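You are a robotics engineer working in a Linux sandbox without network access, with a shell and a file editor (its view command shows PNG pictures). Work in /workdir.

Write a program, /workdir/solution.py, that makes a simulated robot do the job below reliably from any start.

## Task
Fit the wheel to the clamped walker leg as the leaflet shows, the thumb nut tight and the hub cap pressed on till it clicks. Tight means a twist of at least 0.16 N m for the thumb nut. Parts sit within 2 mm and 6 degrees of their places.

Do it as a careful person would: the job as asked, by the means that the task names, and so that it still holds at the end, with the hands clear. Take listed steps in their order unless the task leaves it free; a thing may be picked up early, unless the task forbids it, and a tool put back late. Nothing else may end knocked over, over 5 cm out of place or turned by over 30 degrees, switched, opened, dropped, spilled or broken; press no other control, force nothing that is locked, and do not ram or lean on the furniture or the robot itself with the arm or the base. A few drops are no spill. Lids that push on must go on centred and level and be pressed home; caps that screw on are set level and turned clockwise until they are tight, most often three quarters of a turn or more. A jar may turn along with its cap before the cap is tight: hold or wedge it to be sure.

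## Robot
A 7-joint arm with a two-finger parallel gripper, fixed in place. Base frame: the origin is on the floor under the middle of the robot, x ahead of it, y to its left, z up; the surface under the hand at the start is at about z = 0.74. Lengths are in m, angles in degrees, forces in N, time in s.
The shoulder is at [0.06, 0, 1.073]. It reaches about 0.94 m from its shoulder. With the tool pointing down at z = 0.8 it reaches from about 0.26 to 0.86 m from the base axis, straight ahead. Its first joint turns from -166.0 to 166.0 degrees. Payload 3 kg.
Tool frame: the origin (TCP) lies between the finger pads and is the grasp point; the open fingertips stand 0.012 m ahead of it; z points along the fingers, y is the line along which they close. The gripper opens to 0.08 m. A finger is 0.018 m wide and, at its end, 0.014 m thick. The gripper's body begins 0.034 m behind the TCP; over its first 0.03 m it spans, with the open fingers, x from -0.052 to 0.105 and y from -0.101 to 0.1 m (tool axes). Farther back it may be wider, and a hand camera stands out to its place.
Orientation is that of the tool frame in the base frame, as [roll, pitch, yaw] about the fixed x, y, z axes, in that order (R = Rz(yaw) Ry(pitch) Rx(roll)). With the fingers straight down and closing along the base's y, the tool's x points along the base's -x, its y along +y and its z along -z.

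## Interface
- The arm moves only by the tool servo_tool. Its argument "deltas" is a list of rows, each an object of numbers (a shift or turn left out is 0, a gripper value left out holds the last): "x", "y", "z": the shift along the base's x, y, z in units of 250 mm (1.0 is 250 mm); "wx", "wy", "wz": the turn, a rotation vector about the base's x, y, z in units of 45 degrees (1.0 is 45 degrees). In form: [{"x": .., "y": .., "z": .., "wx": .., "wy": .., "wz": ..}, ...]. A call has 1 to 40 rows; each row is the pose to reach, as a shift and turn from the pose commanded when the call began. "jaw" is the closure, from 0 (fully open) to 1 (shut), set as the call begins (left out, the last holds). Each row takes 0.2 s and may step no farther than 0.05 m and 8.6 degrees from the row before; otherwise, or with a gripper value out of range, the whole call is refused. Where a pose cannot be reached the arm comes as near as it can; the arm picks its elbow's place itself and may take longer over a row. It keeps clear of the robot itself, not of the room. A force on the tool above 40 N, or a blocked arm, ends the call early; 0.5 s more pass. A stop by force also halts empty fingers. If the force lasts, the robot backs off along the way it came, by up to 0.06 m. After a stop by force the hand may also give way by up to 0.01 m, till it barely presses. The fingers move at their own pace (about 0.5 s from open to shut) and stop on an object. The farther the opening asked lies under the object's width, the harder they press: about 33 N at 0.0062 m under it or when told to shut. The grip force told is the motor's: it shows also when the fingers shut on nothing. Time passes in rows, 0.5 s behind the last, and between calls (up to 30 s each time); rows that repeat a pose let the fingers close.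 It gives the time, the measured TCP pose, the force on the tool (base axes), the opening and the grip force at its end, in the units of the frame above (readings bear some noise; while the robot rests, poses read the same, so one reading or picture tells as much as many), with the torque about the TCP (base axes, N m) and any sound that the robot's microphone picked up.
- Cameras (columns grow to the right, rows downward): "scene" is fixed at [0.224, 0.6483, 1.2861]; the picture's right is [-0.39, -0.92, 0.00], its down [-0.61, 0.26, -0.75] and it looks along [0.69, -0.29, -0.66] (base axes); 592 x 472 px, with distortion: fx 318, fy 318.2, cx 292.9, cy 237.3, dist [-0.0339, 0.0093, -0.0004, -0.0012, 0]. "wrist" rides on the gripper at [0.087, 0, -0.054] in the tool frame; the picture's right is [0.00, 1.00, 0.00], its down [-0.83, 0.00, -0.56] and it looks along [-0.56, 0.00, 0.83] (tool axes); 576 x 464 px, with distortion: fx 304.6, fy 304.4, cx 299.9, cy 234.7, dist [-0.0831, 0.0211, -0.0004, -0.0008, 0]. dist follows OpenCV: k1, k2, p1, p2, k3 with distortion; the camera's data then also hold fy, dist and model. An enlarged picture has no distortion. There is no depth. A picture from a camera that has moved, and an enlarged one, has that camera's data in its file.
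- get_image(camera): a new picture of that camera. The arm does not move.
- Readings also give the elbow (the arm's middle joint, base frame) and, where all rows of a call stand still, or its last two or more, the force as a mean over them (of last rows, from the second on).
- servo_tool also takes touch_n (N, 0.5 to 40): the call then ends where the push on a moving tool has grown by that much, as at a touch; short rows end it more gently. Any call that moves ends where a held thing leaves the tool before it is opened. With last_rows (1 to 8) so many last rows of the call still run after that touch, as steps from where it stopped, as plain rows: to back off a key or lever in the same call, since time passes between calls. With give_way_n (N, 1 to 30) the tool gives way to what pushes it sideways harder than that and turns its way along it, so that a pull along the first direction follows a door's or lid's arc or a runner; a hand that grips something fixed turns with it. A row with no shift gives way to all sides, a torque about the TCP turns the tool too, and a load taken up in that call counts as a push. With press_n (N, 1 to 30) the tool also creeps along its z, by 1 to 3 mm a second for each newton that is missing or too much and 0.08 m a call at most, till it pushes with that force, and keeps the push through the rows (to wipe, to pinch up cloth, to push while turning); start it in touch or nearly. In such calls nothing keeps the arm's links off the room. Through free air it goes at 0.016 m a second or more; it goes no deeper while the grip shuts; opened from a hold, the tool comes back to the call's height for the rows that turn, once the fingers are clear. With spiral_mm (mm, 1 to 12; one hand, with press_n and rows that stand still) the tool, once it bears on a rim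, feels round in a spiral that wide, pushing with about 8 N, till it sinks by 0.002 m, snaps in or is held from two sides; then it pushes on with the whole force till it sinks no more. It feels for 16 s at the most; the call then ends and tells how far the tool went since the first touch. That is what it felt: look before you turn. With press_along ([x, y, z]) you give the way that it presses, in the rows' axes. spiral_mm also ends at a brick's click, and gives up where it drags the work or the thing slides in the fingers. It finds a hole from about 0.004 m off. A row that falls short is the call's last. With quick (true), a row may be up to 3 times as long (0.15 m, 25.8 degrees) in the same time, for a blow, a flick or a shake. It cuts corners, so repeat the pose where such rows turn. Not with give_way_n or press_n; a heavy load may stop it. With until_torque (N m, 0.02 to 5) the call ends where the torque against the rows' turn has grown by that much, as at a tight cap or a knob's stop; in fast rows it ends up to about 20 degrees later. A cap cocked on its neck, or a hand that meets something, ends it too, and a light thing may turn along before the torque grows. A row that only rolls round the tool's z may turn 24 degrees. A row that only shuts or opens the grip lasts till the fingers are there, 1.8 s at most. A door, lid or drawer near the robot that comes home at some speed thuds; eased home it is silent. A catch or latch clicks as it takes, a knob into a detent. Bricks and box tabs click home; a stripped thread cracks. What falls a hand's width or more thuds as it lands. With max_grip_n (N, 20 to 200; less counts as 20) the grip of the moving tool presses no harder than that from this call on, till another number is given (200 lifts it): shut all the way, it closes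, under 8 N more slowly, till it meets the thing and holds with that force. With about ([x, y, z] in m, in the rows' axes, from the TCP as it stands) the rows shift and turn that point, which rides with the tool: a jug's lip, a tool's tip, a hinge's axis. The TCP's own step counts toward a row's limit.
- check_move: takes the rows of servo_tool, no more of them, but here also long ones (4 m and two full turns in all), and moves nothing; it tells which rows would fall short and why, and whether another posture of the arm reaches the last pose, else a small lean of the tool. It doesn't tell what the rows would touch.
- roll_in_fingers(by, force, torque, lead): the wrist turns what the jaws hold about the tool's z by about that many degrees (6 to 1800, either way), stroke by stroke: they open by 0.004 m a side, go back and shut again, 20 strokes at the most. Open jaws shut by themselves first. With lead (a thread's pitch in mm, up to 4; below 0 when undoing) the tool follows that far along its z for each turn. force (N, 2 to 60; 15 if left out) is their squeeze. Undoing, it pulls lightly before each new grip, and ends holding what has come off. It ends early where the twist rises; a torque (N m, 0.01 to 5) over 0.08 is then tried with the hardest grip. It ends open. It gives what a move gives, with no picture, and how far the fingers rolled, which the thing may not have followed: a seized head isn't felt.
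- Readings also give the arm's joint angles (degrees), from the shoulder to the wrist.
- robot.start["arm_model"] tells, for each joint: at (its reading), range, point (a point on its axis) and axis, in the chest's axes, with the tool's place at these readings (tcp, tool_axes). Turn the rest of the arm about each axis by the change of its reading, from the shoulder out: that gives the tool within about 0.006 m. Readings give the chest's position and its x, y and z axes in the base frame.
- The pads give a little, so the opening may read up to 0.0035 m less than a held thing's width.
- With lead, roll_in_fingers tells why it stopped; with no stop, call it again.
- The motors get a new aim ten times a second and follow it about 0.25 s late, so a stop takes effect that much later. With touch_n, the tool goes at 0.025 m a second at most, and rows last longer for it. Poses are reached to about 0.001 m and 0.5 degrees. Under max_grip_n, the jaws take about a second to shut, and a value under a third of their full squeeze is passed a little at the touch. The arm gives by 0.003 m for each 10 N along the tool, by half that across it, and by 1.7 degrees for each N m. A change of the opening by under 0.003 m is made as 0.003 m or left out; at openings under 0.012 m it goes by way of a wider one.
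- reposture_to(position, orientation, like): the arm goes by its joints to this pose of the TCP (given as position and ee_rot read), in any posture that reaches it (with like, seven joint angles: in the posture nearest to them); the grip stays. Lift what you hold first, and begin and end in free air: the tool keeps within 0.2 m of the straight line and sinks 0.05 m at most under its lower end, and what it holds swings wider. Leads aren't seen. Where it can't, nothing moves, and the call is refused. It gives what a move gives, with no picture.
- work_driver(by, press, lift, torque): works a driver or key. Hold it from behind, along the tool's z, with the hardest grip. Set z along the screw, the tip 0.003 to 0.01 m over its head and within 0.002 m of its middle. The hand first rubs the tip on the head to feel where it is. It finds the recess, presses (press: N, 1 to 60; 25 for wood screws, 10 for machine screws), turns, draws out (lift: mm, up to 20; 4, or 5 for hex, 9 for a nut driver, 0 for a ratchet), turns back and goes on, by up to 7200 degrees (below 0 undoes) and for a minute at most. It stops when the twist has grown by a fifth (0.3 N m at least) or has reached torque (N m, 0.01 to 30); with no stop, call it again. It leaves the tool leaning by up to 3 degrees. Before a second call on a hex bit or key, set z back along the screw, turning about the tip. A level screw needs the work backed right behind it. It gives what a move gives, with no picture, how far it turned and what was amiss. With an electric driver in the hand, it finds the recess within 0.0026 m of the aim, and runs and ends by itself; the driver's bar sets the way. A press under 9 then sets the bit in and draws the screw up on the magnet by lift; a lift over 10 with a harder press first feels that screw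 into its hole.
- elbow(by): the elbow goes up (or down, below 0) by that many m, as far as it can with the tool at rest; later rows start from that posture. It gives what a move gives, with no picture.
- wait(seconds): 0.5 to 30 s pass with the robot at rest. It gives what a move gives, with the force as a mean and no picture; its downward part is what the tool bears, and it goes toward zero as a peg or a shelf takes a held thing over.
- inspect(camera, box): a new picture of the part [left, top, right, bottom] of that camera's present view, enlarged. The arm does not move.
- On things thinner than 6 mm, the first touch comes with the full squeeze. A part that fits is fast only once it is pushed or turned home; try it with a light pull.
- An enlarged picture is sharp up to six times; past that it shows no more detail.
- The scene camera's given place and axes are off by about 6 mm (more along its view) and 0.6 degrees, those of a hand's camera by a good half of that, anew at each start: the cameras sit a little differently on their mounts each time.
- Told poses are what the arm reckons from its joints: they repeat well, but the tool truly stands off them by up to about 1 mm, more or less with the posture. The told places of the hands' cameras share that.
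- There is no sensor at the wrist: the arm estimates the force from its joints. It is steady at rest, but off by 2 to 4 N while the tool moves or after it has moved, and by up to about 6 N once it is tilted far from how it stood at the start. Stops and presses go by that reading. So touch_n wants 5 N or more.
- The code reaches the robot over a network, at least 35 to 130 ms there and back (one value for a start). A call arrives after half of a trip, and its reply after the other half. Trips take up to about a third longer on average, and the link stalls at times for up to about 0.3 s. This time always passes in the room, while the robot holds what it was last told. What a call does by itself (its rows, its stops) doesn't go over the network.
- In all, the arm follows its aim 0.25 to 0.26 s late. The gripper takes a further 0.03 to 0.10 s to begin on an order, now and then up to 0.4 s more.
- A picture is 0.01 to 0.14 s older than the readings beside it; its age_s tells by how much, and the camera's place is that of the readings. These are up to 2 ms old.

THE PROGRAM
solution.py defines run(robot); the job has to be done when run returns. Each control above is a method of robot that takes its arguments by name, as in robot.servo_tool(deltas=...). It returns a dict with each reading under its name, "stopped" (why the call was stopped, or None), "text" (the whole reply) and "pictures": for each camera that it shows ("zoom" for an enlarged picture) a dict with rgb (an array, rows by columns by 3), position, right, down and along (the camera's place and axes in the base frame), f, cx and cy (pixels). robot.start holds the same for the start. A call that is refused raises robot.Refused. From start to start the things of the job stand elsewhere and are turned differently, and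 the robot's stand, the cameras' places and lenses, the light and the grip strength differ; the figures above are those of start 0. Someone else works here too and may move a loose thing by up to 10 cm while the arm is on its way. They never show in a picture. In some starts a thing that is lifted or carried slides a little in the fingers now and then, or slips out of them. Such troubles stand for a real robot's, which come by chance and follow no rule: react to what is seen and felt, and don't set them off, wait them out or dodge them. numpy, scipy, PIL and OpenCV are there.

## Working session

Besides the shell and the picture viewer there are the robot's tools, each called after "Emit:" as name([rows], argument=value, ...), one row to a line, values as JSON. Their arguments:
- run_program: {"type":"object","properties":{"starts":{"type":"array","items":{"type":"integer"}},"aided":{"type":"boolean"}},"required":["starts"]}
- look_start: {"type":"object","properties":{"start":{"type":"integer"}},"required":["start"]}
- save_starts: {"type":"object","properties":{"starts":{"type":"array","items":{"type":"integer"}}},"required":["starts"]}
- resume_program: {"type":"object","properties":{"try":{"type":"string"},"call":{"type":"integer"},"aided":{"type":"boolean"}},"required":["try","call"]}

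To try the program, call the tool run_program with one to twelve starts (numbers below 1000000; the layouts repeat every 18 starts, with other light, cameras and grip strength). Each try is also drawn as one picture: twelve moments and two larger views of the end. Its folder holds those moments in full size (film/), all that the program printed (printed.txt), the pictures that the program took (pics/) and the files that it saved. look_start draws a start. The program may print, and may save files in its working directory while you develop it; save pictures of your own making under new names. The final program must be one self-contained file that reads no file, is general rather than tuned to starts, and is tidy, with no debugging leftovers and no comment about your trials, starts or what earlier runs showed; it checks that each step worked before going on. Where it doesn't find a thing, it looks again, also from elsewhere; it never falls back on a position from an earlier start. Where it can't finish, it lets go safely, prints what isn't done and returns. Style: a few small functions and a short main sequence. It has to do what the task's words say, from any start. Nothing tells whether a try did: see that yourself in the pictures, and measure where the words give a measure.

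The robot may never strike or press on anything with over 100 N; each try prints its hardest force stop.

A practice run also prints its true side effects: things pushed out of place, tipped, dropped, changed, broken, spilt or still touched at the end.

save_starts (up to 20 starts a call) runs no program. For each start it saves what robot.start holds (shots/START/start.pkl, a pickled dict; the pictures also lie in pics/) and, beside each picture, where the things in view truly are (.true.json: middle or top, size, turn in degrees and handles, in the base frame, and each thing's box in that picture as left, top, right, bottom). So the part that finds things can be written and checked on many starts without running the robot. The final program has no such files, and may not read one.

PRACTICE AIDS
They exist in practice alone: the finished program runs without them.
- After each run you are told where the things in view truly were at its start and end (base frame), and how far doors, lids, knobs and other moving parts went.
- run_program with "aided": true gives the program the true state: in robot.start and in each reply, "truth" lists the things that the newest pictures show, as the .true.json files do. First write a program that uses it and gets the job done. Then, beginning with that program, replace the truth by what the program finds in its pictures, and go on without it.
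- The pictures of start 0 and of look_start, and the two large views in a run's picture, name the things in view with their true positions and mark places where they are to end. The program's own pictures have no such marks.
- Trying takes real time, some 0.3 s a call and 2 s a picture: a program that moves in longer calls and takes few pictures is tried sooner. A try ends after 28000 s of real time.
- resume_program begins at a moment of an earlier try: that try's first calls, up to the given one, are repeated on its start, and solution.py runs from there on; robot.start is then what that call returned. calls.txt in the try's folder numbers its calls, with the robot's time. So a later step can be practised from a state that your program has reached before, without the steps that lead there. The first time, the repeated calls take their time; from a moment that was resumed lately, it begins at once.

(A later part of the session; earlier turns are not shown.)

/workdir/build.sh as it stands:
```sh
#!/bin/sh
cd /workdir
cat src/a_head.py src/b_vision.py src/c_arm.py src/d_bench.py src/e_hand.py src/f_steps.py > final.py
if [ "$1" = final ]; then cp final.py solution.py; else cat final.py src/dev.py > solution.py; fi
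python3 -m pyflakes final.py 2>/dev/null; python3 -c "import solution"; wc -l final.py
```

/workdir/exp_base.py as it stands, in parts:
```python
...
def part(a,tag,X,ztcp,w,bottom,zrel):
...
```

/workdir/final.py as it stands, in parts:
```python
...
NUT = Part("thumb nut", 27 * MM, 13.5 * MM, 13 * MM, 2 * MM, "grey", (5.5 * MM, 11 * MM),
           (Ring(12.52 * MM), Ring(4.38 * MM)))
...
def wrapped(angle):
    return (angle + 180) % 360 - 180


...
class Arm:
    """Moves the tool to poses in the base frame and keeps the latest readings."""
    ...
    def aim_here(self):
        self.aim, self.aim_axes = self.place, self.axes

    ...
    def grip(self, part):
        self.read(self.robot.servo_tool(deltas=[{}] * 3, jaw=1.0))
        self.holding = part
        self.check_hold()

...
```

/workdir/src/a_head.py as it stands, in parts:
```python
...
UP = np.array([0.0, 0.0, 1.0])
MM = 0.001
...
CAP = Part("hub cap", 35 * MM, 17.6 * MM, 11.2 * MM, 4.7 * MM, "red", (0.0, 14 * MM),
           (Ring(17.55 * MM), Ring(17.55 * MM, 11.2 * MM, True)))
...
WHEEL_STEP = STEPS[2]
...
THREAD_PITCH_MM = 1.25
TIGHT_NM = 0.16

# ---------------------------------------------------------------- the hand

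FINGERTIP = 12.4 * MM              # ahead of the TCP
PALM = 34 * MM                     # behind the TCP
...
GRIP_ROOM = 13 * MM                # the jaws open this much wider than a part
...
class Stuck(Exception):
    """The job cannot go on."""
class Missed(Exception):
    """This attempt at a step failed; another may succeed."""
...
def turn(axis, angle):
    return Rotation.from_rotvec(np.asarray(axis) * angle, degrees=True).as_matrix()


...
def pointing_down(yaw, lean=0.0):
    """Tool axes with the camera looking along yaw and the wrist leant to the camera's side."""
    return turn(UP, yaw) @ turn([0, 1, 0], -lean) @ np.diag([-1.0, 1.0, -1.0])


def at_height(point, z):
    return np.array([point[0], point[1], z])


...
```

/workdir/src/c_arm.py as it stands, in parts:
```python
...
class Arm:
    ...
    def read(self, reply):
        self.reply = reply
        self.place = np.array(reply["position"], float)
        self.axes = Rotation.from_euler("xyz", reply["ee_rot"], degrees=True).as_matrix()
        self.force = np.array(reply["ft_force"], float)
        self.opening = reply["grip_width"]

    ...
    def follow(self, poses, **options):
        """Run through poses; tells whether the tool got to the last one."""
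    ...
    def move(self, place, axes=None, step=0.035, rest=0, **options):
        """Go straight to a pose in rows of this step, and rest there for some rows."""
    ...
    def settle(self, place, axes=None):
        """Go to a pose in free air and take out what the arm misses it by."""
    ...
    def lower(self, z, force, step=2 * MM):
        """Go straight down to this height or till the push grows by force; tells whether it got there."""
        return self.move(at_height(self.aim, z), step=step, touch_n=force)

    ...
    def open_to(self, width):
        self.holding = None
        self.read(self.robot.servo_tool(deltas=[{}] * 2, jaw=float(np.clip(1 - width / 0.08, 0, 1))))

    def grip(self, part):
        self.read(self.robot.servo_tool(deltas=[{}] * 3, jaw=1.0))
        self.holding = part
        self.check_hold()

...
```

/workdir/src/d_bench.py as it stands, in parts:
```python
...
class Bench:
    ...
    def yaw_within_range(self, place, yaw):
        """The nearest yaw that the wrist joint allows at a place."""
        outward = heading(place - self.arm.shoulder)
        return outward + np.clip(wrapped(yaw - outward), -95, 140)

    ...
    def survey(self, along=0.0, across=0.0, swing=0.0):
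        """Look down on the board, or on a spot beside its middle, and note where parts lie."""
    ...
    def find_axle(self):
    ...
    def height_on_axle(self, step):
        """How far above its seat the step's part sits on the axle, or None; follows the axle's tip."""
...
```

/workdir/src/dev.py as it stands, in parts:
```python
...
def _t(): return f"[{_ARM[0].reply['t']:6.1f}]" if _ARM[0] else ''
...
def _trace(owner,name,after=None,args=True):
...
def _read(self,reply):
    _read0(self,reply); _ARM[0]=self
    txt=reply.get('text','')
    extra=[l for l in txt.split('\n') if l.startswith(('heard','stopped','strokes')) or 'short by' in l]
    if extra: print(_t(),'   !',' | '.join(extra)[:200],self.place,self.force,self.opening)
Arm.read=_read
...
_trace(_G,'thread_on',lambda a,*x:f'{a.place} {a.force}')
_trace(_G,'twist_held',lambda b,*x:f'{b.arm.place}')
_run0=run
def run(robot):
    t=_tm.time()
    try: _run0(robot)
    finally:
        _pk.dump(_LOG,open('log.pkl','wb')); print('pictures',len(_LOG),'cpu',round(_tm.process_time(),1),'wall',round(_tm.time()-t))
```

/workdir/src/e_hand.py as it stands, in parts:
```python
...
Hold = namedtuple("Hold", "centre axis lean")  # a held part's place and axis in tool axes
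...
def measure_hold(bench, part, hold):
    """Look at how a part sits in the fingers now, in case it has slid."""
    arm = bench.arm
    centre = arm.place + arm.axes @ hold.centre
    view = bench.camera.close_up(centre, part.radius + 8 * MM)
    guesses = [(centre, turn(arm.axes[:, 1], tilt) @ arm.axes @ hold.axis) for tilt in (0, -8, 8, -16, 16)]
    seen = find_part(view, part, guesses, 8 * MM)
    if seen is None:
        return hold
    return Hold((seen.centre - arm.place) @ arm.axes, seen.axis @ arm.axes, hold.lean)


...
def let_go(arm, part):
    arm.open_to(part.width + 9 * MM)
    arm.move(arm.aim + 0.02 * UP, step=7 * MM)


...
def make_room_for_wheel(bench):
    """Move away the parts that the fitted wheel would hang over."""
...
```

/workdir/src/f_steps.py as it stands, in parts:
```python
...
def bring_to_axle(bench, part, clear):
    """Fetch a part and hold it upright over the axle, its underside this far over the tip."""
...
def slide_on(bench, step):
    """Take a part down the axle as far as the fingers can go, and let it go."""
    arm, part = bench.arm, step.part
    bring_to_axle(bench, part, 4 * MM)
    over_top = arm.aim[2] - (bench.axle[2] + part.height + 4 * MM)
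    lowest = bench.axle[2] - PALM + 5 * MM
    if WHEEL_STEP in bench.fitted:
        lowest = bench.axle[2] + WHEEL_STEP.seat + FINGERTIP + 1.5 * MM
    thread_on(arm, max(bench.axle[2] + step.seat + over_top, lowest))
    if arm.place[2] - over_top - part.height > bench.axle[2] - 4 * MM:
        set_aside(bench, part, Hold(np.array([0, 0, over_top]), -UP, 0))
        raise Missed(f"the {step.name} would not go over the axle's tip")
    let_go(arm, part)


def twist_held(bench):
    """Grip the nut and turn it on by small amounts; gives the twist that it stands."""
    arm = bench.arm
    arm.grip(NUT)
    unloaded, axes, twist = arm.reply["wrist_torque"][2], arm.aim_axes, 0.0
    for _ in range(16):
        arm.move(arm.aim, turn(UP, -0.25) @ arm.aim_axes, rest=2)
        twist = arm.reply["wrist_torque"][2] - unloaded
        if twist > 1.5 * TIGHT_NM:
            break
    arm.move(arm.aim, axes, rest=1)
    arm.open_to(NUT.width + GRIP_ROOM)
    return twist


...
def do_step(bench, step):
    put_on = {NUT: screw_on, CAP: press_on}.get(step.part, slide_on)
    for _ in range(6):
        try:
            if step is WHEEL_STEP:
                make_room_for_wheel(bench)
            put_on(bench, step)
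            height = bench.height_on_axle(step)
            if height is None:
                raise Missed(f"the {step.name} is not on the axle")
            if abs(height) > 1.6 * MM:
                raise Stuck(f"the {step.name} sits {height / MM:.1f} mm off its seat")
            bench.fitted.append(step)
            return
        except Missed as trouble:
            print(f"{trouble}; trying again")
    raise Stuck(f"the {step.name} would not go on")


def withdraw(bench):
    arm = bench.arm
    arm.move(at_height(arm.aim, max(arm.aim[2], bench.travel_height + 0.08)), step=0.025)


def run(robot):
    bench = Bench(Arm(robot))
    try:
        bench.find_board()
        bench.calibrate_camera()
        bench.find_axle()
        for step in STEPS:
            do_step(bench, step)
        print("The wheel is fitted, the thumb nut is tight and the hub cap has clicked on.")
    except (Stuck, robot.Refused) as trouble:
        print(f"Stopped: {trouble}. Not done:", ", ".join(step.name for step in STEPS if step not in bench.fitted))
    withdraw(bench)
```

View /tmp/m.png

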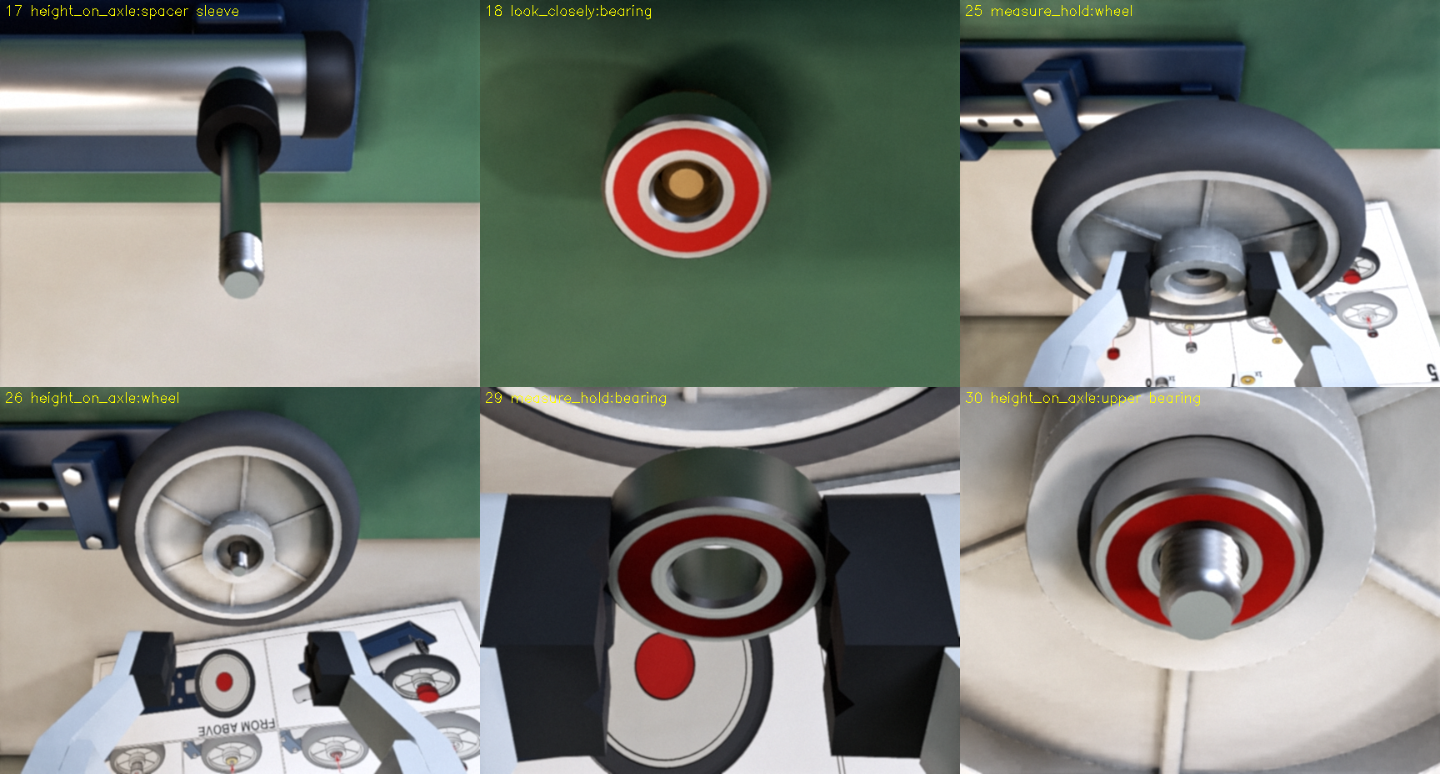

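```bash
cd /workdir && python3 - <<'E'
f=open('src/f_steps.py').read()
f=f.replace('''def twist_held(bench):''','''def push_home(bench, step, swing):
    """Straddle the axle with the fingertips and press the part down level."""
    arm = bench.arm
    arm.open_to(13 * MM)
    axes = pointing_down(bench.yaw_within_range(bench.axle, bench.yaw + swing))
    arm.settle(bench.axle + (FINGERTIP + step.part.height + 6 * MM) * UP, axes)
    arm.lower(bench.axle[2] + max(step.seat + FINGERTIP - 5 * MM, 4 * MM - PALM), 9)
    arm.move(at_height(arm.aim, bench.travel_height), step=0.02)


def twist_held(bench):''')
f=f.replace('''            if height is None:
                raise''','''            for swing in (0, 60, -40):
                if height is not None and height > 1.2 * MM and step.seat < 0:
                    push_home(bench, step, swing)
                    height = bench.height_on_axle(step)
            if height is None:
                raise''')
f=f.replace('''        bench.find_axle()
''','''        bench.find_axle()
        bench.survey()
''')
open('src/f_steps.py','w').write(f)
d=open('src/dev.py').read()
d=d.replace("_trace(_G,'twist_held'","_trace(_G,'push_home')\n_trace(_G,'twist_held'")
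d=d.replace("' | '.join(extra)[:200]","' | '.join(l.split(';')[0].replace('the force on the tool changed by as much as was asked','touch') for l in extra)[:200]")
d=d.replace("_run0=run\ndef run(robot):\n    t=_tm.time()\n    try: _run0(robot)\n    finally:\n","""_run0=run
import builtins as _b
_OUT=[]
def print(*a):
    s=' '.join(map(str,a)); _OUT.append(s)
    if not s.startswith('['): _b.print(_t(),s)
def run(robot):
    t=_tm.time()
    try: _run0(robot)
    finally:
        open('trace.txt','w').write('\\n'.join(_OUT)+'\\n')
""")
open('src/dev.py','w').write(d)
E
./build.sh
```

```text
1002 final.py
```

Emit:
run_program(starts=[0,3,5,13])

```text
start 0: the program ran to its end; ended at 510 s after 236 calls; force stops 0; side effects: none; picture: runs/013_start0/film.png
truly, at the start (base frame, m): spacer sleeve middle [0.529, 0.388, 0.756], turned 49.0 degrees; wheel bearing middle [0.455, 0.22, 0.759], turned -90.0 degrees; walker wheel middle [0.522, 0.63, 0.766], turned -5.0 degrees; wheel bearing middle [0.53, 0.22, 0.759], turned -90.0 degrees; brass washer middle [0.455, 0.295, 0.758], turned -90.0 degrees; thumb nut middle [0.518, 0.502, 0.755], turned 47.0 degrees; hub cap middle [0.525, 0.32, 0.757], turned -90.0 degrees; clamped walker leg middle [0.615, 0.333, 0.806], turned -90.0 degrees; wheel kit board middle [0.53, 0.42, 0.75], turned -90.0 degrees; day cup middle [0.61, 0.026, 0.755], turned -90.0 degrees
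truly, at the end (base frame, m): walker wheel middle [0.615, 0.44, 0.834], turned -5.0 degrees; hub cap middle [0.615, 0.44, 0.868], turned -90.0 degrees; clamped walker leg middle [0.615, 0.333, 0.806], turned -90.0 degrees; wheel kit board middle [0.53, 0.42, 0.75], turned -90.0 degrees; walker wheel leaflet middle [0.896, 0.491, 0.873], turned -77.0 degrees
[ 508.2] The wheel is fitted, the thumb nut is tight and the hub cap has clicked on.
[ 510.3] pictures 45 cpu 70.1 wall 459

start 3: the program ran to its end; ended at 543 s after 269 calls; force stops 0; side effects: none; picture: runs/013_start3/film.png
truly, at the start (base frame, m): spacer sleeve middle [0.45, 0.546, 0.756], turned -179.0 degrees; wheel bearing middle [0.355, 0.37, 0.759], turned -90.0 degrees; walker wheel middle [0.329, 0.746, 0.766], turned 160.0 degrees; wheel bearing middle [0.43, 0.37, 0.759], turned -90.0 degrees; brass washer middle [0.355, 0.445, 0.758], turned -90.0 degrees; thumb nut middle [0.385, 0.529, 0.755], turned -63.0 degrees; hub cap middle [0.427, 0.617, 0.757], turned 128.0 degrees; wheel kit board middle [0.43, 0.57, 0.75], turned -90.0 degrees; clamped walker leg middle [0.515, 0.482, 0.806], turned -90.0 degrees
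truly, at the end (base frame, m): walker wheel middle [0.516, 0.59, 0.834], turned 130.0 degrees; hub cap middle [0.515, 0.59, 0.868], turned 127.0 degrees; clamped walker leg middle [0.515, 0.483, 0.806], turned -90.0 degrees; wheel kit board middle [0.43, 0.57, 0.75], turned -90.0 degrees; walker wheel leaflet middle [0.796, 0.493, 0.873], turned -89.0 degrees
[ 540.6] The wheel is fitted, the thumb nut is tight and the hub cap has clicked on.
[ 542.5] pictures 50 cpu 78.6 wall 512

start 5: the program ran to its end; ended at 760 s after 433 calls; force stops 0; side effects: none; picture: runs/013_start5/film.png
truly, at the start (base frame, m): spacer sleeve middle [0.665, -0.137, 0.756], turned -133.0 degrees; wheel bearing middle [0.477, -0.237, 0.759], turned -135.0 degrees; walker wheel middle [0.801, 0.03, 0.766], turned -81.0 degrees; wheel bearing middle [0.53, -0.29, 0.759], turned -135.0 degrees; brass washer middle [0.53, -0.184, 0.758], turned -135.0 degrees; thumb nut middle [0.591, -0.146, 0.755], turned 163.0 degrees; hub cap middle [0.714, -0.12, 0.757], turned 129.0 degrees; day cup middle [0.45, -0.484, 0.755], turned -135.0 degrees; clamped walker leg middle [0.67, -0.27, 0.806], turned -135.0 degrees; day cup middle [0.398, -0.535, 0.755], turned -135.0 degrees; day cup middle [0.514, -0.518, 0.755], turned -135.0 degrees; day cup middle [0.463, -0.569, 0.755], turned -135.0 degrees; wheel kit board middle [0.672, -0.148, 0.75], turned -135.0 degrees; day cup middle [0.346, -0.587, 0.755], turned -135.0 degrees; timer battery middle [0.561, -0.585, 0.769], turned -135.0 degrees; day cup middle [0.412, -0.62, 0.755], turned -135.0 degrees
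truly, at the end (base frame, m): wheel bearing middle [0.746, -0.194, 0.849], turned -139.0 degrees; walker wheel middle [0.747, -0.195, 0.834], turned -81.0 degrees; brass washer middle [0.746, -0.194, 0.854], turned -135.0 degrees; thumb nut middle [0.746, -0.195, 0.862], turned 171.0 degrees; hub cap middle [0.703, -0.053, 0.757], turned 127.0 degrees; clamped walker leg middle [0.67, -0.27, 0.806], turned -135.0 degrees; wheel kit board middle [0.672, -0.148, 0.75], turned -135.0 degrees; day cup middle [0.45, -0.484, 0.755], turned -135.0 degrees; day cup middle [0.514, -0.518, 0.755], turned -135.0 degrees; day cup middle [0.398, -0.535, 0.755], turned -135.0 degrees; timer battery middle [0.561, -0.585, 0.769], turned -135.0 degrees; day cup middle [0.463, -0.569, 0.755], turned -135.0 degrees; walker wheel leaflet middle [0.836, -0.465, 0.873], turned -128.0 degrees; battery block middle [0.544, -0.601, 0.749], turned -135.0 degrees; timer battery middle [0.528, -0.617, 0.769], turned -135.0 degrees; day cup middle [0.346, -0.587, 0.755], turned -135.0 degrees
[ 601.1] the thumb nut did not come tight; trying again
[ 757.7] Stopped: the thumb nut is not to be found where the hand can take it. Not done: thumb nut, hub cap
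[ 760.1] pictures 100 cpu 125.7 wall 695

start 13: the program ran to its end; ended at 807 s after 464 calls; force stops 0; side effects: none; picture: runs/013_start13/film.png
truly, at the start (base frame, m): spacer sleeve middle [0.731, 0.102, 0.756], turned -27.0 degrees; wheel bearing middle [0.477, -0.025, 0.759], turned -135.0 degrees; walker wheel middle [0.844, 0.196, 0.766], turned -112.0 degrees; wheel bearing middle [0.53, -0.078, 0.759], turned -135.0 degrees; brass washer middle [0.53, 0.028, 0.758], turned -135.0 degrees; thumb nut middle [0.674, 0.109, 0.755], turned 135.0 degrees; hub cap middle [0.642, 0.071, 0.757], turned 136.0 degrees; clamped walker leg middle [0.67, -0.058, 0.806], turned -135.0 degrees; wheel kit board middle [0.672, 0.063, 0.75], turned -135.0 degrees
truly, at the end (base frame, m): walker wheel middle [0.746, 0.017, 0.834], turned -122.0 degrees; wheel bearing middle [0.746, 0.017, 0.849], turned -123.0 degrees; brass washer middle [0.746, 0.018, 0.854], turned -142.0 degrees; thumb nut middle [0.746, 0.017, 0.862], turned 37.0 degrees; hub cap middle [0.608, 0.075, 0.757], turned 176.0 degrees; clamped walker leg middle [0.67, -0.059, 0.806], turned -135.0 degrees; wheel kit board middle [0.672, 0.063, 0.75], turned -135.0 degrees; day cup middle [0.45, -0.272, 0.755], turned -135.0 degrees; day cup middle [0.514, -0.306, 0.755], turned -135.0 degrees; day cup middle [0.398, -0.323, 0.755], turned -135.0 degrees; day cup middle [0.463, -0.357, 0.755], turned -135.0 degrees; timer battery middle [0.561, -0.373, 0.769], turned -135.0 degrees; battery block middle [0.544, -0.389, 0.749], turned -135.0 degrees; timer battery middle [0.528, -0.405, 0.769], turned -135.0 degrees; day cup middle [0.346, -0.375, 0.755], turned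 -135.0 degrees
[ 654.5] the thumb nut did not come tight; trying again
[ 805.1] Stopped: the thumb nut is not to be found where the hand can take it. Not done: thumb nut, hub cap
[ 807.4] pictures 108 cpu 140.2 wall 731
```

```bash
cd /workdir; for s in 5 13; do echo == $s; grep -n 'thumb nut' runs/013_start$s/trace.txt | tail -n +1 | grep measure_hold | tail -1; awk '/measure_hold  thumb nut/{n=NR} {l[NR]=$0} END{for(i=n;i<n+18;i++)print l[i]}' runs/013_start$s/trace.txt | cut -c1-200; done; echo; grep -h 'twist\|strokes\|snap' runs/013_start[03]/trace.txt | cut -c1-200; grep -h 'measure_hold\|touch\|height_on\|push_home\|NOT SEEN' runs/013_start3/trace.txt | cut -c1-160
```

```text
== 5
58:[ 301.6] measure_hold  thumb nut H([-0.3  0.   1.9] ax [ 0.  -0.1] lean 0) -> H([-0.4 -0.1  1.9] ax [-0.3 -0. ] lean 0) 
[ 301.6] measure_hold  thumb nut H([-0.3  0.   1.9] ax [ 0.  -0.1] lean 0) -> H([-0.4 -0.1  1.9] ax [-0.3 -0. ] lean 0) 
[ 306.2]    ! stopped in row 6: touch [ 0.7455 -0.1941  0.8781] [-1.6  1.   0.8] 0.0261
[ 356.6]    ! strokes: 5 [ 0.7458 -0.1944  0.8754] [-1.7 -0.2  1.1] 0.0414
[ 406.4]    ! strokes: 5 [ 0.7462 -0.1949  0.8734] [-0.3 -2.5  1.5] 0.0414
[ 457.6]    ! strokes: 5 [ 0.7463 -0.1951  0.8712] [0.5 0.9 0.3] 0.0408
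[ 470.5]    ! strokes: 2 | stopped: the twist at the wrist rose to the torque asked for [ 0.7458 -0.1946  0.8711] [-0.4 -0.9  0.1] 0.0408
[ 494.3] twist_held  -> 0.0500 [ 0.7457 -0.1944  0.8715]
[ 506.3]    ! strokes: 2 | stopped: the twist at the wrist rose to the torque asked for [ 0.7457 -0.1943  0.8714] [-1.4 -2.3  1.4] 0.0408
[ 530.0] twist_held  -> 0.1000 [ 0.7458 -0.1944  0.8718]
[ 541.8]    ! strokes: 2 | stopped: the twist at the wrist rose to the torque asked for [ 0.7458 -0.1942  0.8717] [-0.5 -0.9 -0.4] 0.0408
[ 565.5] twist_held  -> 0.0900 [ 0.7459 -0.1945  0.872 ]
[ 577.3]    ! strokes: 2 | stopped: the twist at the wrist rose to the torque asked for [ 0.7459 -0.1944  0.8718] [ 0.6 -0.3 -0.2] 0.0408
[ 601.1] twist_held  -> 0.1300 [ 0.7462 -0.1949  0.8723]
the thumb nut did not come tight; trying again
[ 601.1] plan_grasp  thumb nut [ 0.6634 -0.1356  0.762 ] -> G([ 0.6634 -0.1356  0.764 ] yaw -35 lean 24) 
[ 606.8]    NOT SEEN thumb nut look_closely:thumb nut pic 42
[ 606.8] look_closely  thumb nut [ 0.6634 -0.1356  0.762 ] -> None 
[ 606.8] plan_grasp  thumb nut [ 0.6455 -0.38    0.762 ] -> None 
== 13
68:[ 343.1] measure_hold  thumb nut H([-0.2  0.   2.4] ax [-0.1 -0.1] lean 0) -> H([ 0.5 -0.3  2.3] ax [-0.2 -0. ] lean 0) 
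[ 343.1] measure_hold  thumb nut H([-0.2  0.   2.4] ax [-0.1 -0.1] lean 0) -> H([ 0.5 -0.3  2.3] ax [-0.2 -0. ] lean 0) 
[ 347.5]    ! stopped in row 6: touch [0.7453 0.0181 0.8787] [0.6 1.2 0.1] 0.0262
[ 396.7]    ! strokes: 5 [0.7455 0.0182 0.8765] [-0.3 -0.7  0.1] 0.0413
[ 445.4]    ! strokes: 5 [0.7455 0.0181 0.8735] [-0.6  0.5 -0.9] 0.0413
[ 493.9]    ! strokes: 5 [0.7455 0.018  0.8707] [ 0.8 -0.1 -0.4] 0.0413
[ 518.4]    ! strokes: 3 | stopped: the twist at the wrist rose to the torque asked for [0.7456 0.0175 0.8708] [ 0.2 -0.5 -0.2] 0.0409
[ 545.0] twist_held  -> 0.0700 [0.745  0.0182 0.8703]
[ 557.3]    ! strokes: 2 | stopped: the twist at the wrist rose to the torque asked for [0.7451 0.0184 0.8703] [ 0.1 -1.2 -0.5] 0.0409
[ 580.6] twist_held  -> 0.0500 [0.7454 0.0181 0.8702]
[ 592.9]    ! strokes: 2 | stopped: the twist at the wrist rose to the torque asked for [0.7452 0.0185 0.8703] [0.3 0.  1. ] 0.0409
[ 616.4] twist_held  -> 0.1300 [0.7453 0.0181 0.8702]
[ 628.7]    ! strokes: 2 | stopped: the twist at the wrist rose to the torque asked for [0.7453 0.0184 0.8704] [-0.1  0.2  0.4] 0.0409
[ 654.5] twist_held  -> 0.1500 [0.7455 0.0178 0.8699]
the thumb nut did not come tight; trying again
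[ 654.5] plan_grasp  thumb nut [ 0.4789 -0.0213  0.762 ] -> G([ 0.4789 -0.0213  0.764 ] yaw -45 lean 0) 
[ 660.3]    NOT SEEN thumb nut look_closely:thumb nut pic 51
[ 660.3] look_closely  thumb nut [ 0.4789 -0.0213  0.762 ] -> None 
[ 660.3] plan_grasp  thumb nut [ 0.6444 -0.1681  0.762 ] -> None 

[ 354.0]    ! strokes: 5 [0.6151 0.4412 0.8771] [ 1.1 -0.8 -0.8] 0.0407
[ 404.4]    ! strokes: 5 [0.615  0.441  0.8739] [-0.1 -1.7  0. ] 0.0407
[ 464.9]    ! strokes: 6 | stopped: the twist at the wrist rose to the torque asked for [0.6145 0.4407 0.8725] [ 0.5 -1.2 -1. ] 0.0408
[ 473.6] twist_held  -> 0.2600 [0.6152 0.4409 0.8727]
[ 502.6]    ! heard: snap [0.6147 0.4409 0.8765] [-5.7 -5.4 12.5] 0.034
[ 345.9]    ! strokes: 5 [0.5151 0.5902 0.8761] [-1.1 -0.8 -0.7] 0.0415
[ 398.2]    ! strokes: 5 [0.5151 0.5903 0.873 ] [-2.1 -0.2 -0.6] 0.0415
[ 447.9]    ! strokes: 5 [0.5151 0.5902 0.8714] [ 0.   0.4 -1.8] 0.0409
[ 460.7]    ! strokes: 2 | stopped: the twist at the wrist rose to the torque asked for [0.5155 0.5904 0.8709] [ 0.4 -1.2 -0.7] 0.0409
[ 483.7] twist_held  -> 0.0500 [0.515  0.5902 0.8709]
[ 495.4]    ! strokes: 2 | stopped: the twist at the wrist rose to the torque asked for [0.5149 0.5903 0.8708] [-0.7 -1.9 -0.5] 0.0409
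[ 509.4] twist_held  -> 0.3000 [0.515  0.5902 0.8708]
[ 535.5]    ! heard: snap [0.5149 0.5905 0.8752] [-3.8 -6.3 12. ] 0.0338
[  97.9] measure_hold  spacer sleeve H([ 0.3 -0.   1.5] ax [0.2 0.1] lean 0) -> H([ 0.1 -0.3  1.3] ax [-0.1  0. ] lean 0) 
[ 112.8] height_on_axle  spacer sleeve -> -0.0002 axle [0.515  0.5903 0.8641]
[ 130.1] measure_hold  bearing H([ 0.2 -0.   7. ] ax [-0.1 -0.2] lean 0) -> H([ 0.2 -0.3  6.7] ax [-0.1 -0.5] lean 0) 
[ 143.4] height_on_axle  lower bearing -> -0.0001 axle [0.5152 0.5899 0.8641]
[ 160.0] measure_hold  hub cap H([0.1 0.  4.8] ax [0.2 0. ] lean 0) -> H([-0.1 -0.6  3.7] ax [-0.8 -1.3] lean 0) 
[ 186.2] measure_hold  wheel H([0.1 0.  1.7] ax [-8.  0.] lean 8) -> H([-0.  -0.5  1.7] ax [-8.  -0.4] lean 8) 
[ 203.6] height_on_axle  wheel -> 0.0003 axle [0.5152 0.5901 0.8641]
[ 221.3] measure_hold  bearing H([-0.1  0.   7.2] ax [-0.1 -0. ] lean 0) -> H([-0.5 -0.3  6.9] ax [-0.2 -0.2] lean 0) 
[ 230.4] height_on_axle  upper bearing -> 0.0004 axle [0.515  0.5899 0.8641]
[ 260.6] measure_hold  washer H([ 0.4 -0.   7.8] ax [ 0.  -0.1] lean 0) -> H([-0.4 -0.4  7.7] ax [ 0.1 -2. ] lean 0) 
[ 270.9] height_on_axle  washer -> -0.0003 axle [0.5154 0.5901 0.8641]
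[ 288.6] measure_hold  thumb nut H([-0.4 -0.   2.5] ax [-0.3  0. ] lean 0) -> H([ 0.6 -0.4  2.1] ax [-0.4 -0.8] lean 0) 
[ 295.5]    ! stopped in row 7: touch [0.5161 0.59   0.8788] [-1.8 -3.5 -0.1] 0.0264
[ 511.2] height_on_axle  thumb nut -> 0.0008 axle [0.5154 0.5901 0.8641]
[ 526.2] measure_hold  hub cap H([-0.2 -0.   5.2] ax [-0.1  0. ] lean 0) -> H([-0.5 -0.3  4.1] ax [-0.4 -0.2] lean 0) 
[ 540.6] height_on_axle  hub cap -> 0.0000 axle [0.5154 0.5901 0.8641]
```

View /workdir/runs/013_start3/film.png

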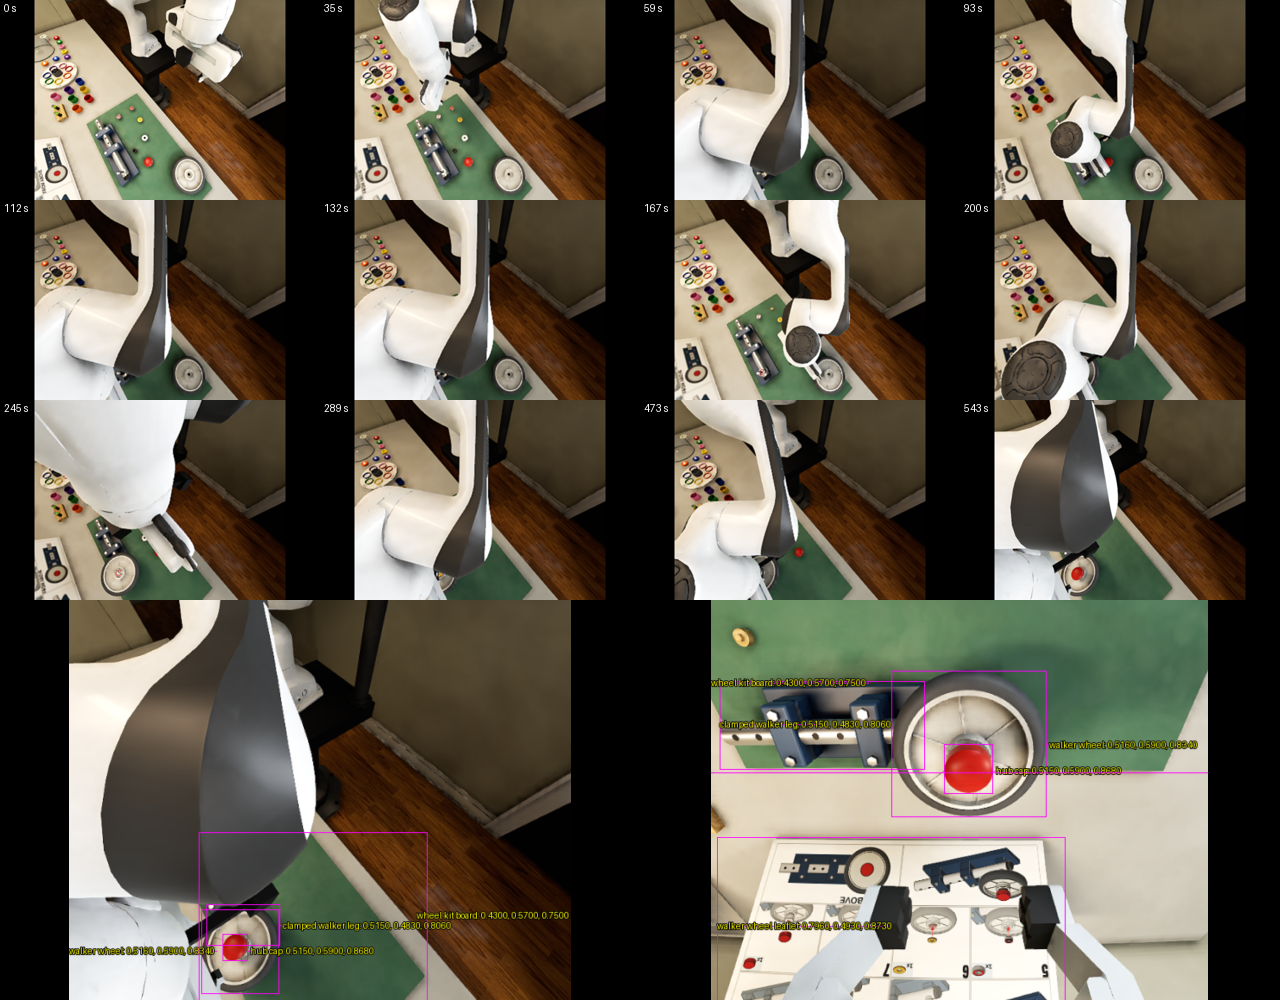

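```bash
cd /workdir && grep -n 'roll' runs/013_start5/calls.txt | cut -c1-200 | head -5; cat > /tmp/exp.py <<'E'

def run(robot):
    arm=Arm.__new__(Arm); arm.robot=robot; arm.holding=None; arm.read(robot.start); arm.aim_here()
    print(robot.start['text'][-600:])
    AX=np.array([0.7458,-0.1946,arm.place[2]])
    arm.settle(AX,pointing_down(15))
    print('open',arm.reply['wrist_torque'])
    arm.grip(NUT); print('grip',arm.reply['wrist_torque'],arm.opening,arm.reply['grasp_force'])
    out=[]
    for k in range(1,61):
        arm.move(AX,pointing_down(15-k*1.5),rest=2)
        out.append(f"{k*1.5:.0f}:{arm.reply['wrist_torque'][2]:.2f}/{arm.opening*1000:.1f}/{wrapped(arm.reply['ee_rot'][2]+180-15+k*1.5):.1f}")
        if 'heard' in arm.reply['text']: out.append(arm.reply['text'].split('heard')[1][:20])
    print(' '.join(out))
E
cat final.py /tmp/exp.py > solution.py
```

```text
197:197 356.6 s roll_in_fingers
199:199 406.4 s roll_in_fingers
202:202 457.6 s roll_in_fingers
204:204 470.5 s roll_in_fingers
225:225 506.3 s roll_in_fingers
```

Emit:
resume_program(try="013_start5", call=204)

```text
start 5: the program ran to its end; ended at 545 s after 62 calls; force stops 0; side effects: ww nut is still touched; picture: runs/014_start5/film.png
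truly, at the start (base frame, m): spacer sleeve middle [0.665, -0.137, 0.756], turned -133.0 degrees; wheel bearing middle [0.477, -0.237, 0.759], turned -135.0 degrees; walker wheel middle [0.801, 0.03, 0.766], turned -81.0 degrees; wheel bearing middle [0.53, -0.29, 0.759], turned -135.0 degrees; brass washer middle [0.53, -0.184, 0.758], turned -135.0 degrees; thumb nut middle [0.591, -0.146, 0.755], turned 163.0 degrees; hub cap middle [0.714, -0.12, 0.757], turned 129.0 degrees; day cup middle [0.45, -0.484, 0.755], turned -135.0 degrees; clamped walker leg middle [0.67, -0.27, 0.806], turned -135.0 degrees; day cup middle [0.398, -0.535, 0.755], turned -135.0 degrees; day cup middle [0.514, -0.518, 0.755], turned -135.0 degrees; day cup middle [0.463, -0.569, 0.755], turned -135.0 degrees; wheel kit board middle [0.672, -0.148, 0.75], turned -135.0 degrees; day cup middle [0.346, -0.587, 0.755], turned -135.0 degrees; timer battery middle [0.561, -0.585, 0.769], turned -135.0 degrees; day cup middle [0.412, -0.62, 0.755], turned -135.0 degrees
truly, at the end (base frame, m): wheel bearing middle [0.746, -0.195, 0.849], turned -139.0 degrees; walker wheel middle [0.747, -0.195, 0.834], turned -81.0 degrees; brass washer middle [0.746, -0.194, 0.854], turned -135.0 degrees; thumb nut middle [0.746, -0.195, 0.862], turned 163.0 degrees; hub cap middle [0.703, -0.053, 0.757], turned 127.0 degrees; clamped walker leg middle [0.67, -0.27, 0.806], turned -135.0 degrees; wheel kit board middle [0.672, -0.149, 0.75], turned -135.0 degrees; walker wheel leaflet middle [0.836, -0.465, 0.873], turned -128.0 degrees; day cup middle [0.514, -0.518, 0.755], turned -135.0 degrees; day cup middle [0.45, -0.484, 0.755], turned -135.0 degrees; timer battery middle [0.561, -0.585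, 0.769], turned -135.0 degrees
t: 470.5
position: [0.7459, -0.1944, 0.871]
ee_rot: [180.0, 0.1, 125.1]
ft_force: [-0.4, -0.9, 0.1]
mean force: [-0.3, -0.8, 0.13]
wrist_torque: [-0.03, 0.26, -0.05]
grip_width: 0.0408
grasp_force: 0.1
joint angles: [121.6, -63.8, -118.2, 82.8, -58.2, 68.6, 66.5]
elbow: [0.2799, -0.218, 1.178]
chest position: [0.0, 0.0001, 1.0732]
chest axes: [[1.0, 0.0, 0.0], [0.0, 1.0, 0.0], [0.0, 0.0, 1.0]]
fingers rolled: 2.0
strokes: 2
stopped: the twist at the wrist rose to the torque asked for
open [-0.04, -0.01, 0.05]
grip [0.02, -0.01, 0.06] 0.0261 35.6
2:0.20/25.8/0.0 3:0.25/25.8/0.0 4:0.19/25.8/0.1 6:0.08/25.8/0.1 8:0.25/25.5/-0.2 9:0.36/25.5/0.0 10:0.39/25.5/0.3 12:0.25/25.5/0.2 14:0.25/25.5/0.3 15:0.16/25.5/0.2 16:0.19/25.5/0.5 18:0.24/25.5/0.4 20:0.31/25.5/0.5 21:0.37/25.5/0.4 22:0.52/25.8/0.4 24:0.46/25.8/0.5 26:0.46/25.8/0.6 27:0.36/26.1/0.3 28:0.31/26.1/0.5 30:0.40/26.1/0.3 32:0.30/26.1/0.2 33:0.19/26.1/0.2 34:0.33/26.1/0.2 36:0.25/26.1/0.3 38:0.11/26.1/0.0 39:-0.04/25.8/0.1 40:-0.06/25.8/0.0 42:0.06/25.5/0.1 44:0.06/25.5/0.1 45:0.16/25.5/0.0 46:0.14/25.5/0.2 48:0.19/25.5/0.3 50:0.38/25.5/0.5 51:0.35/25.5/0.7 52:0.28/25.5/0.7 54:0.22/25.8/0.6 56:0.32/25.8/0.6 57:0.41/25.8/0.5 58:0.38/26.1/0.5 60:0.34/26.1/0.6 62:0.24/26.1/0.2 63:0.15/26.1/0.1 64:0.26/26.1/0.3 66:0.15/26.1/0.1 68:0.10/26.1/0.1 69:0.09/25.8/0.2 70:0.09/25.8/0.1 72:0.08/25.5/-0.1 74:0.16/25.5/-0.2 75:0.09/25.5/0.1 76:0.22/25.5/0.2 78:0.31/25.5/0.1 80:0.38/25.5/0.4 81:0.51/25.5/0.6 82:0.48/25.5/0.6 84:0.49/25.8/0.4 86:0.49/25.8/0.5 87:0.62/25.8/0.3 88:0.51/26.1/0.3 90:0.41/26.1/0.5
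```

```bash
cd /workdir && cat > /tmp/exp.py <<'E'

def run(robot):
    arm=Arm.__new__(Arm); arm.robot=robot; arm.holding=None; arm.read(robot.start); arm.aim_here()
    def ang():
        r=robot.get_image(camera='wrist')
        t=r['truth']; t=t['things'] if isinstance(t,dict) else t
        n=[x for x in t if 'nut' in x['name']]
        return n[0]['yaw'] if n else None
    AX=np.array([0.7458,-0.1946,arm.place[2]])
    y0=45
    arm.settle(AX,pointing_down(y0+20)); print('nut',ang())
    out=[]
    for k in range(1,11):
        arm.move(AX,pointing_down(y0+20-k*2),rest=1); out.append(arm.reply['wrist_torque'][2])
    print('open',out,np.mean(out))
    arm.grip(NUT); print('grip',arm.reply['wrist_torque'],arm.opening,arm.reply['grasp_force'],ang())
    out=[]
    for k in range(1,46):
        arm.move(AX,pointing_down(y0-k*2),rest=1)
        out.append(f"{k*2:.0f}:{arm.reply['wrist_torque'][2]:.2f}/{arm.opening*1000:.1f}/{ang()}")
        if 'heard' in arm.reply['text']: out.append(arm.reply['text'].split('heard')[1][:20])
    print(' '.join(out))
    out=[]
    for k in range(1,16):
        arm.move(AX,pointing_down(y0-90+k*2),rest=1)
        out.append(f"{k*2:.0f}:{arm.reply['wrist_torque'][2]:.2f}/{arm.opening*1000:.1f}/{ang()}")
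    print('back',' '.join(out))
E
cat final.py /tmp/exp.py > solution.py
```

```text
(no output)
```

Emit:
resume_program(try="013_start5", call=202, aided=true)

```text
start 5: the program ran to its end; ended at 539 s after 136 calls; force stops 0; side effects: ww nut is still touched; picture: runs/015_start5/film.png
truly, at the start (base frame, m): spacer sleeve middle [0.665, -0.137, 0.756], turned -133.0 degrees; wheel bearing middle [0.477, -0.237, 0.759], turned -135.0 degrees; walker wheel middle [0.801, 0.03, 0.766], turned -81.0 degrees; wheel bearing middle [0.53, -0.29, 0.759], turned -135.0 degrees; brass washer middle [0.53, -0.184, 0.758], turned -135.0 degrees; thumb nut middle [0.591, -0.146, 0.755], turned 163.0 degrees; hub cap middle [0.714, -0.12, 0.757], turned 129.0 degrees; day cup middle [0.45, -0.484, 0.755], turned -135.0 degrees; clamped walker leg middle [0.67, -0.27, 0.806], turned -135.0 degrees; day cup middle [0.398, -0.535, 0.755], turned -135.0 degrees; day cup middle [0.514, -0.518, 0.755], turned -135.0 degrees; day cup middle [0.463, -0.569, 0.755], turned -135.0 degrees; wheel kit board middle [0.672, -0.148, 0.75], turned -135.0 degrees; day cup middle [0.346, -0.587, 0.755], turned -135.0 degrees; timer battery middle [0.561, -0.585, 0.769], turned -135.0 degrees; day cup middle [0.412, -0.62, 0.755], turned -135.0 degrees
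truly, at the end (base frame, m): wheel bearing middle [0.746, -0.195, 0.849], turned -139.0 degrees; walker wheel middle [0.747, -0.195, 0.834], turned -81.0 degrees; brass washer middle [0.746, -0.194, 0.854], turned -135.0 degrees; thumb nut middle [0.746, -0.195, 0.862], turned 179.0 degrees; hub cap middle [0.703, -0.053, 0.757], turned 127.0 degrees; clamped walker leg middle [0.67, -0.27, 0.806], turned -135.0 degrees; wheel kit board middle [0.672, -0.149, 0.75], turned -135.0 degrees; walker wheel leaflet middle [0.836, -0.465, 0.873], turned -128.0 degrees; day cup middle [0.514, -0.518, 0.755], turned -135.0 degrees; day cup middle [0.45, -0.484, 0.755], turned -135.0 degrees; timer battery middle [0.561, -0.585, 0.769], turned -135.0 degrees
nut 179.0
open [0.12, 0.1, 0.14, 0.11, 0.13, -0.03, -0.02, 0.06, -0.04, 0.01] 0.057999999999999996
grip [-0.3, 0.01, 0.04] 0.0255 34.8 179.0
2:0.24/25.5/178.0 4:0.34/25.5/176.0 6:0.27/25.5/174.0 8:0.32/25.5/173.0 10:0.50/25.5/171.0 12:0.40/25.5/169.0 14:0.35/25.5/168.0 16:0.24/25.5/166.0 18:0.28/25.5/164.0 20:0.33/25.5/163.0 22:0.60/25.5/163.0 24:0.62/25.8/163.0 26:0.38/25.8/163.0 28:0.26/26.1/163.0 30:0.19/26.1/163.0 32:0.28/26.1/163.0 34:0.16/26.1/163.0 36:0.09/26.1/163.0 38:0.02/25.8/163.0 40:0.10/25.8/163.0 42:0.17/25.5/163.0 44:0.18/25.5/163.0 46:0.26/25.5/163.0 48:0.31/25.5/163.0 50:0.43/25.5/163.0 52:0.45/25.5/163.0 54:0.39/25.8/163.0 56:0.33/25.8/163.0 58:0.21/26.1/163.0 60:0.32/26.1/163.0 62:0.25/26.1/163.0 64:0.10/26.1/163.0 66:0.14/26.1/163.0 68:0.19/25.8/163.0 70:0.14/25.8/163.0 72:0.22/25.8/163.0 74:0.08/25.5/163.0 76:0.22/25.5/163.0 78:0.25/25.5/163.0 80:0.30/25.5/163.0 82:0.46/25.5/163.0 84:0.38/25.8/163.0 86:0.36/25.8/163.0 88:0.48/26.1/163.0 90:0.31/26.1/163.0
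back 2:-0.07/26.1/163.0 4:-0.01/25.8/163.0 6:-0.08/25.8/163.0 8:-0.13/25.8/163.0 10:-0.12/25.5/163.0 12:-0.27/25.5/163.0 14:-0.46/25.5/163.0 16:-0.40/25.5/164.0 18:-0.20/25.5/166.0 20:-0.30/25.5/168.0 22:-0.20/25.5/171.0 24:-0.17/25.5/172.0 26:-0.13/25.5/174.0 28:-0.07/25.5/176.0 30:-0.07/25.5/179.0
```

```bash
cd /workdir && python3 - <<'E'
f=open('src/f_steps.py').read()
a=f.index('def twist_held'); b=f.index('def withdraw')
f=f[:a]+'''def twists_while_turning(arm, angle):
    """Turn the tool clockwise in small steps; gives the torque read at each."""
    twists = []
    for _ in range(round(angle / 3)):
        arm.move(arm.aim, turn(UP, -3) @ arm.aim_axes, rest=1)
        twists.append(arm.reply["wrist_torque"][2])
    return twists


def turn_nut_home(bench, place):
    """Turn the nut on till the fingers slide round it; gives the twist that it stands."""
    arm = bench.arm
    arm.settle(place, pointing_down(bench.yaw_within_range(place, bench.yaw - 40) + 90))
    unloaded = np.mean(twists_while_turning(arm, 21))
    arm.grip(NUT, NUT_GRIP_N)
    twists = twists_while_turning(arm, 69)
    arm.open_to(NUT.width + GRIP_ROOM)
    return np.percentile(twists[-12:], 80) - unloaded


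def tighten(bench):
    """Run the started nut down its thread; tells whether it proved tight."""
    arm = bench.arm
    for _ in range(7):
        arm.holding = None
        arm.read(arm.robot.roll_in_fingers(by=720, force=15, torque=1.4 * TIGHT_NM, lead=THREAD_PITCH_MM))
        arm.aim_here()
        place = at_height(bench.axle, arm.place[2])
        if arm.reply["stopped"] and turn_nut_home(bench, place) > 1.5 * TIGHT_NM:
            return True
        arm.settle(place, pointing_down(bench.yaw))
    return False


def screw_on(bench, step):
    arm = bench.arm
    bring_to_axle(bench, NUT, 4 * MM)
    arm.lower(arm.aim[2] - 10 * MM, 5, step=1 * MM)
    arm.follow([(arm.aim, arm.aim_axes)] * 8, press_n=5)
    return tighten(bench)


def screw_home(bench, step, height):
    bench.arm.open_to(NUT.width + GRIP_ROOM)
    bench.arm.settle(bench.axle + (step.seat + height + NUT.grip) * UP, pointing_down(bench.yaw))
    return tighten(bench)


def press_till_click(arm, reach):
    """Go down to a touch within reach and press harder and harder; tells whether a click was heard."""
    arm.lower(arm.aim[2] - reach, 5)
    for _ in range(16):
        if "heard: snap" in arm.reply["text"] or arm.force[2] > 32:
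            break
        arm.move(arm.aim - 1.4 * MM * UP, rest=1)
    clicked = "heard: snap" in arm.reply["text"]
    arm.move(arm.place, arm.aim_axes)
    return clicked


def press_on(bench, step):
    bring_to_axle(bench, CAP, 8 * MM)
    clicked = press_till_click(bench.arm, 12 * MM)
    let_go(bench.arm, CAP)
    return clicked


def press_home(bench, step, height):
    bench.arm.open_to(13 * MM)
    bench.arm.settle(bench.axle + (step.seat + height + FINGERTIP + 8 * MM) * UP, pointing_down(bench.yaw))
    return press_till_click(bench.arm, 10 * MM)


def do_step(bench, step):
    """Put a part on, and work it home till it is seen on its seat and proved fast."""
    put_on, drive_home = {NUT: (screw_on, screw_home), CAP: (press_on, press_home)}.get(
        step.part, (slide_on, push_home))
    height = None
    for _ in range(8):
        try:
            if step is WHEEL_STEP and height is None:
                make_room_for_wheel(bench)
            fast = put_on(bench, step) if height is None else drive_home(bench, step, height)
        except Missed as trouble:
            print(f"Another attempt is needed: {trouble}.")
            fast = step.seat < 0
        height = bench.height_on_axle(step)
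        if fast and height is not None and abs(height) < SEAT_TOLERANCE:
            bench.fitted.append(step)
            return
    raise Stuck(f"the {step.name} would not go home")


'''+f[b:]
f=f.replace('''        raise Missed(f"the {step.name} would not go over the axle's tip")
    let_go(arm, part)
''','''        raise Missed(f"the {step.name} would not go over the axle's tip")
    let_go(arm, part)
    return True
''')
a=f.index('def push_home'); b=f.index('def twists_while')
f=f[:a]+'''def push_home(bench, step, height):
    """Straddle the axle with the fingertips and press a hanging part down level, twice crosswise."""
    arm = bench.arm
    arm.open_to(13 * MM)
    for swing in (60, 0):
        axes = pointing_down(bench.yaw_within_range(bench.axle, bench.yaw + swing))
        arm.settle(bench.axle + (max(step.seat + height, -0.02) + FINGERTIP + 8 * MM) * UP, axes)
        start = arm.aim
        arm.lower(bench.axle[2] + max(step.seat + FINGERTIP - 5 * MM, 4 * MM - PALM), 9)
        arm.move(start, step=0.02)
    return True


'''+f[b:]
open('src/f_steps.py','w').write(f)

h=open('src/a_head.py').read()
h=h.replace("TIGHT_NM = 0.16\n","TIGHT_NM = 0.16\nNUT_GRIP_N = 34                    # lets the fingers slide round the tight nut rather than strip it\nSEAT_TOLERANCE = 1.4 * MM\n")
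open('src/a_head.py','w').write(h)

c=open('src/c_arm.py').read()
c=c.replace('''    def grip(self, part):
        self.read(self.robot.servo_tool(deltas=[{}] * 3, jaw=1.0))''','''    def grip(self, part, force=200):
        self.read(self.robot.servo_tool(deltas=[{}] * 5, jaw=1.0, max_grip_n=force))''')
open('src/c_arm.py','w').write(c)

e=open('src/e_hand.py').read()
e=e.replace('''    return Hold((seen.centre - arm.place) @ arm.axes, seen.axis @ arm.axes, hold.lean)
''','''    centre, axis = (seen.centre - arm.place) @ arm.axes * [1, 0, 1], seen.axis @ arm.axes
    if norm(centre - hold.centre) < 1.5 * MM and norm(axis - hold.axis) < np.radians(2.5):
        return hold._replace(centre=(centre + hold.centre) / 2)
    return Hold(centre, axis, hold.lean)
''')
open('src/e_hand.py','w').write(e)
d=open('src/dev.py').read()
d=d.replace("_trace(_G,'twist_held',lambda b,*x:f'{b.arm.place}')","_trace(_G,'turn_nut_home')\n_trace(_G,'twists_while_turning',lambda a,*x:f'grip {a.reply[\"grasp_force\"]}')")
open('src/dev.py','w').write(d)
E
./build.sh
```

```text
1022 final.py
```

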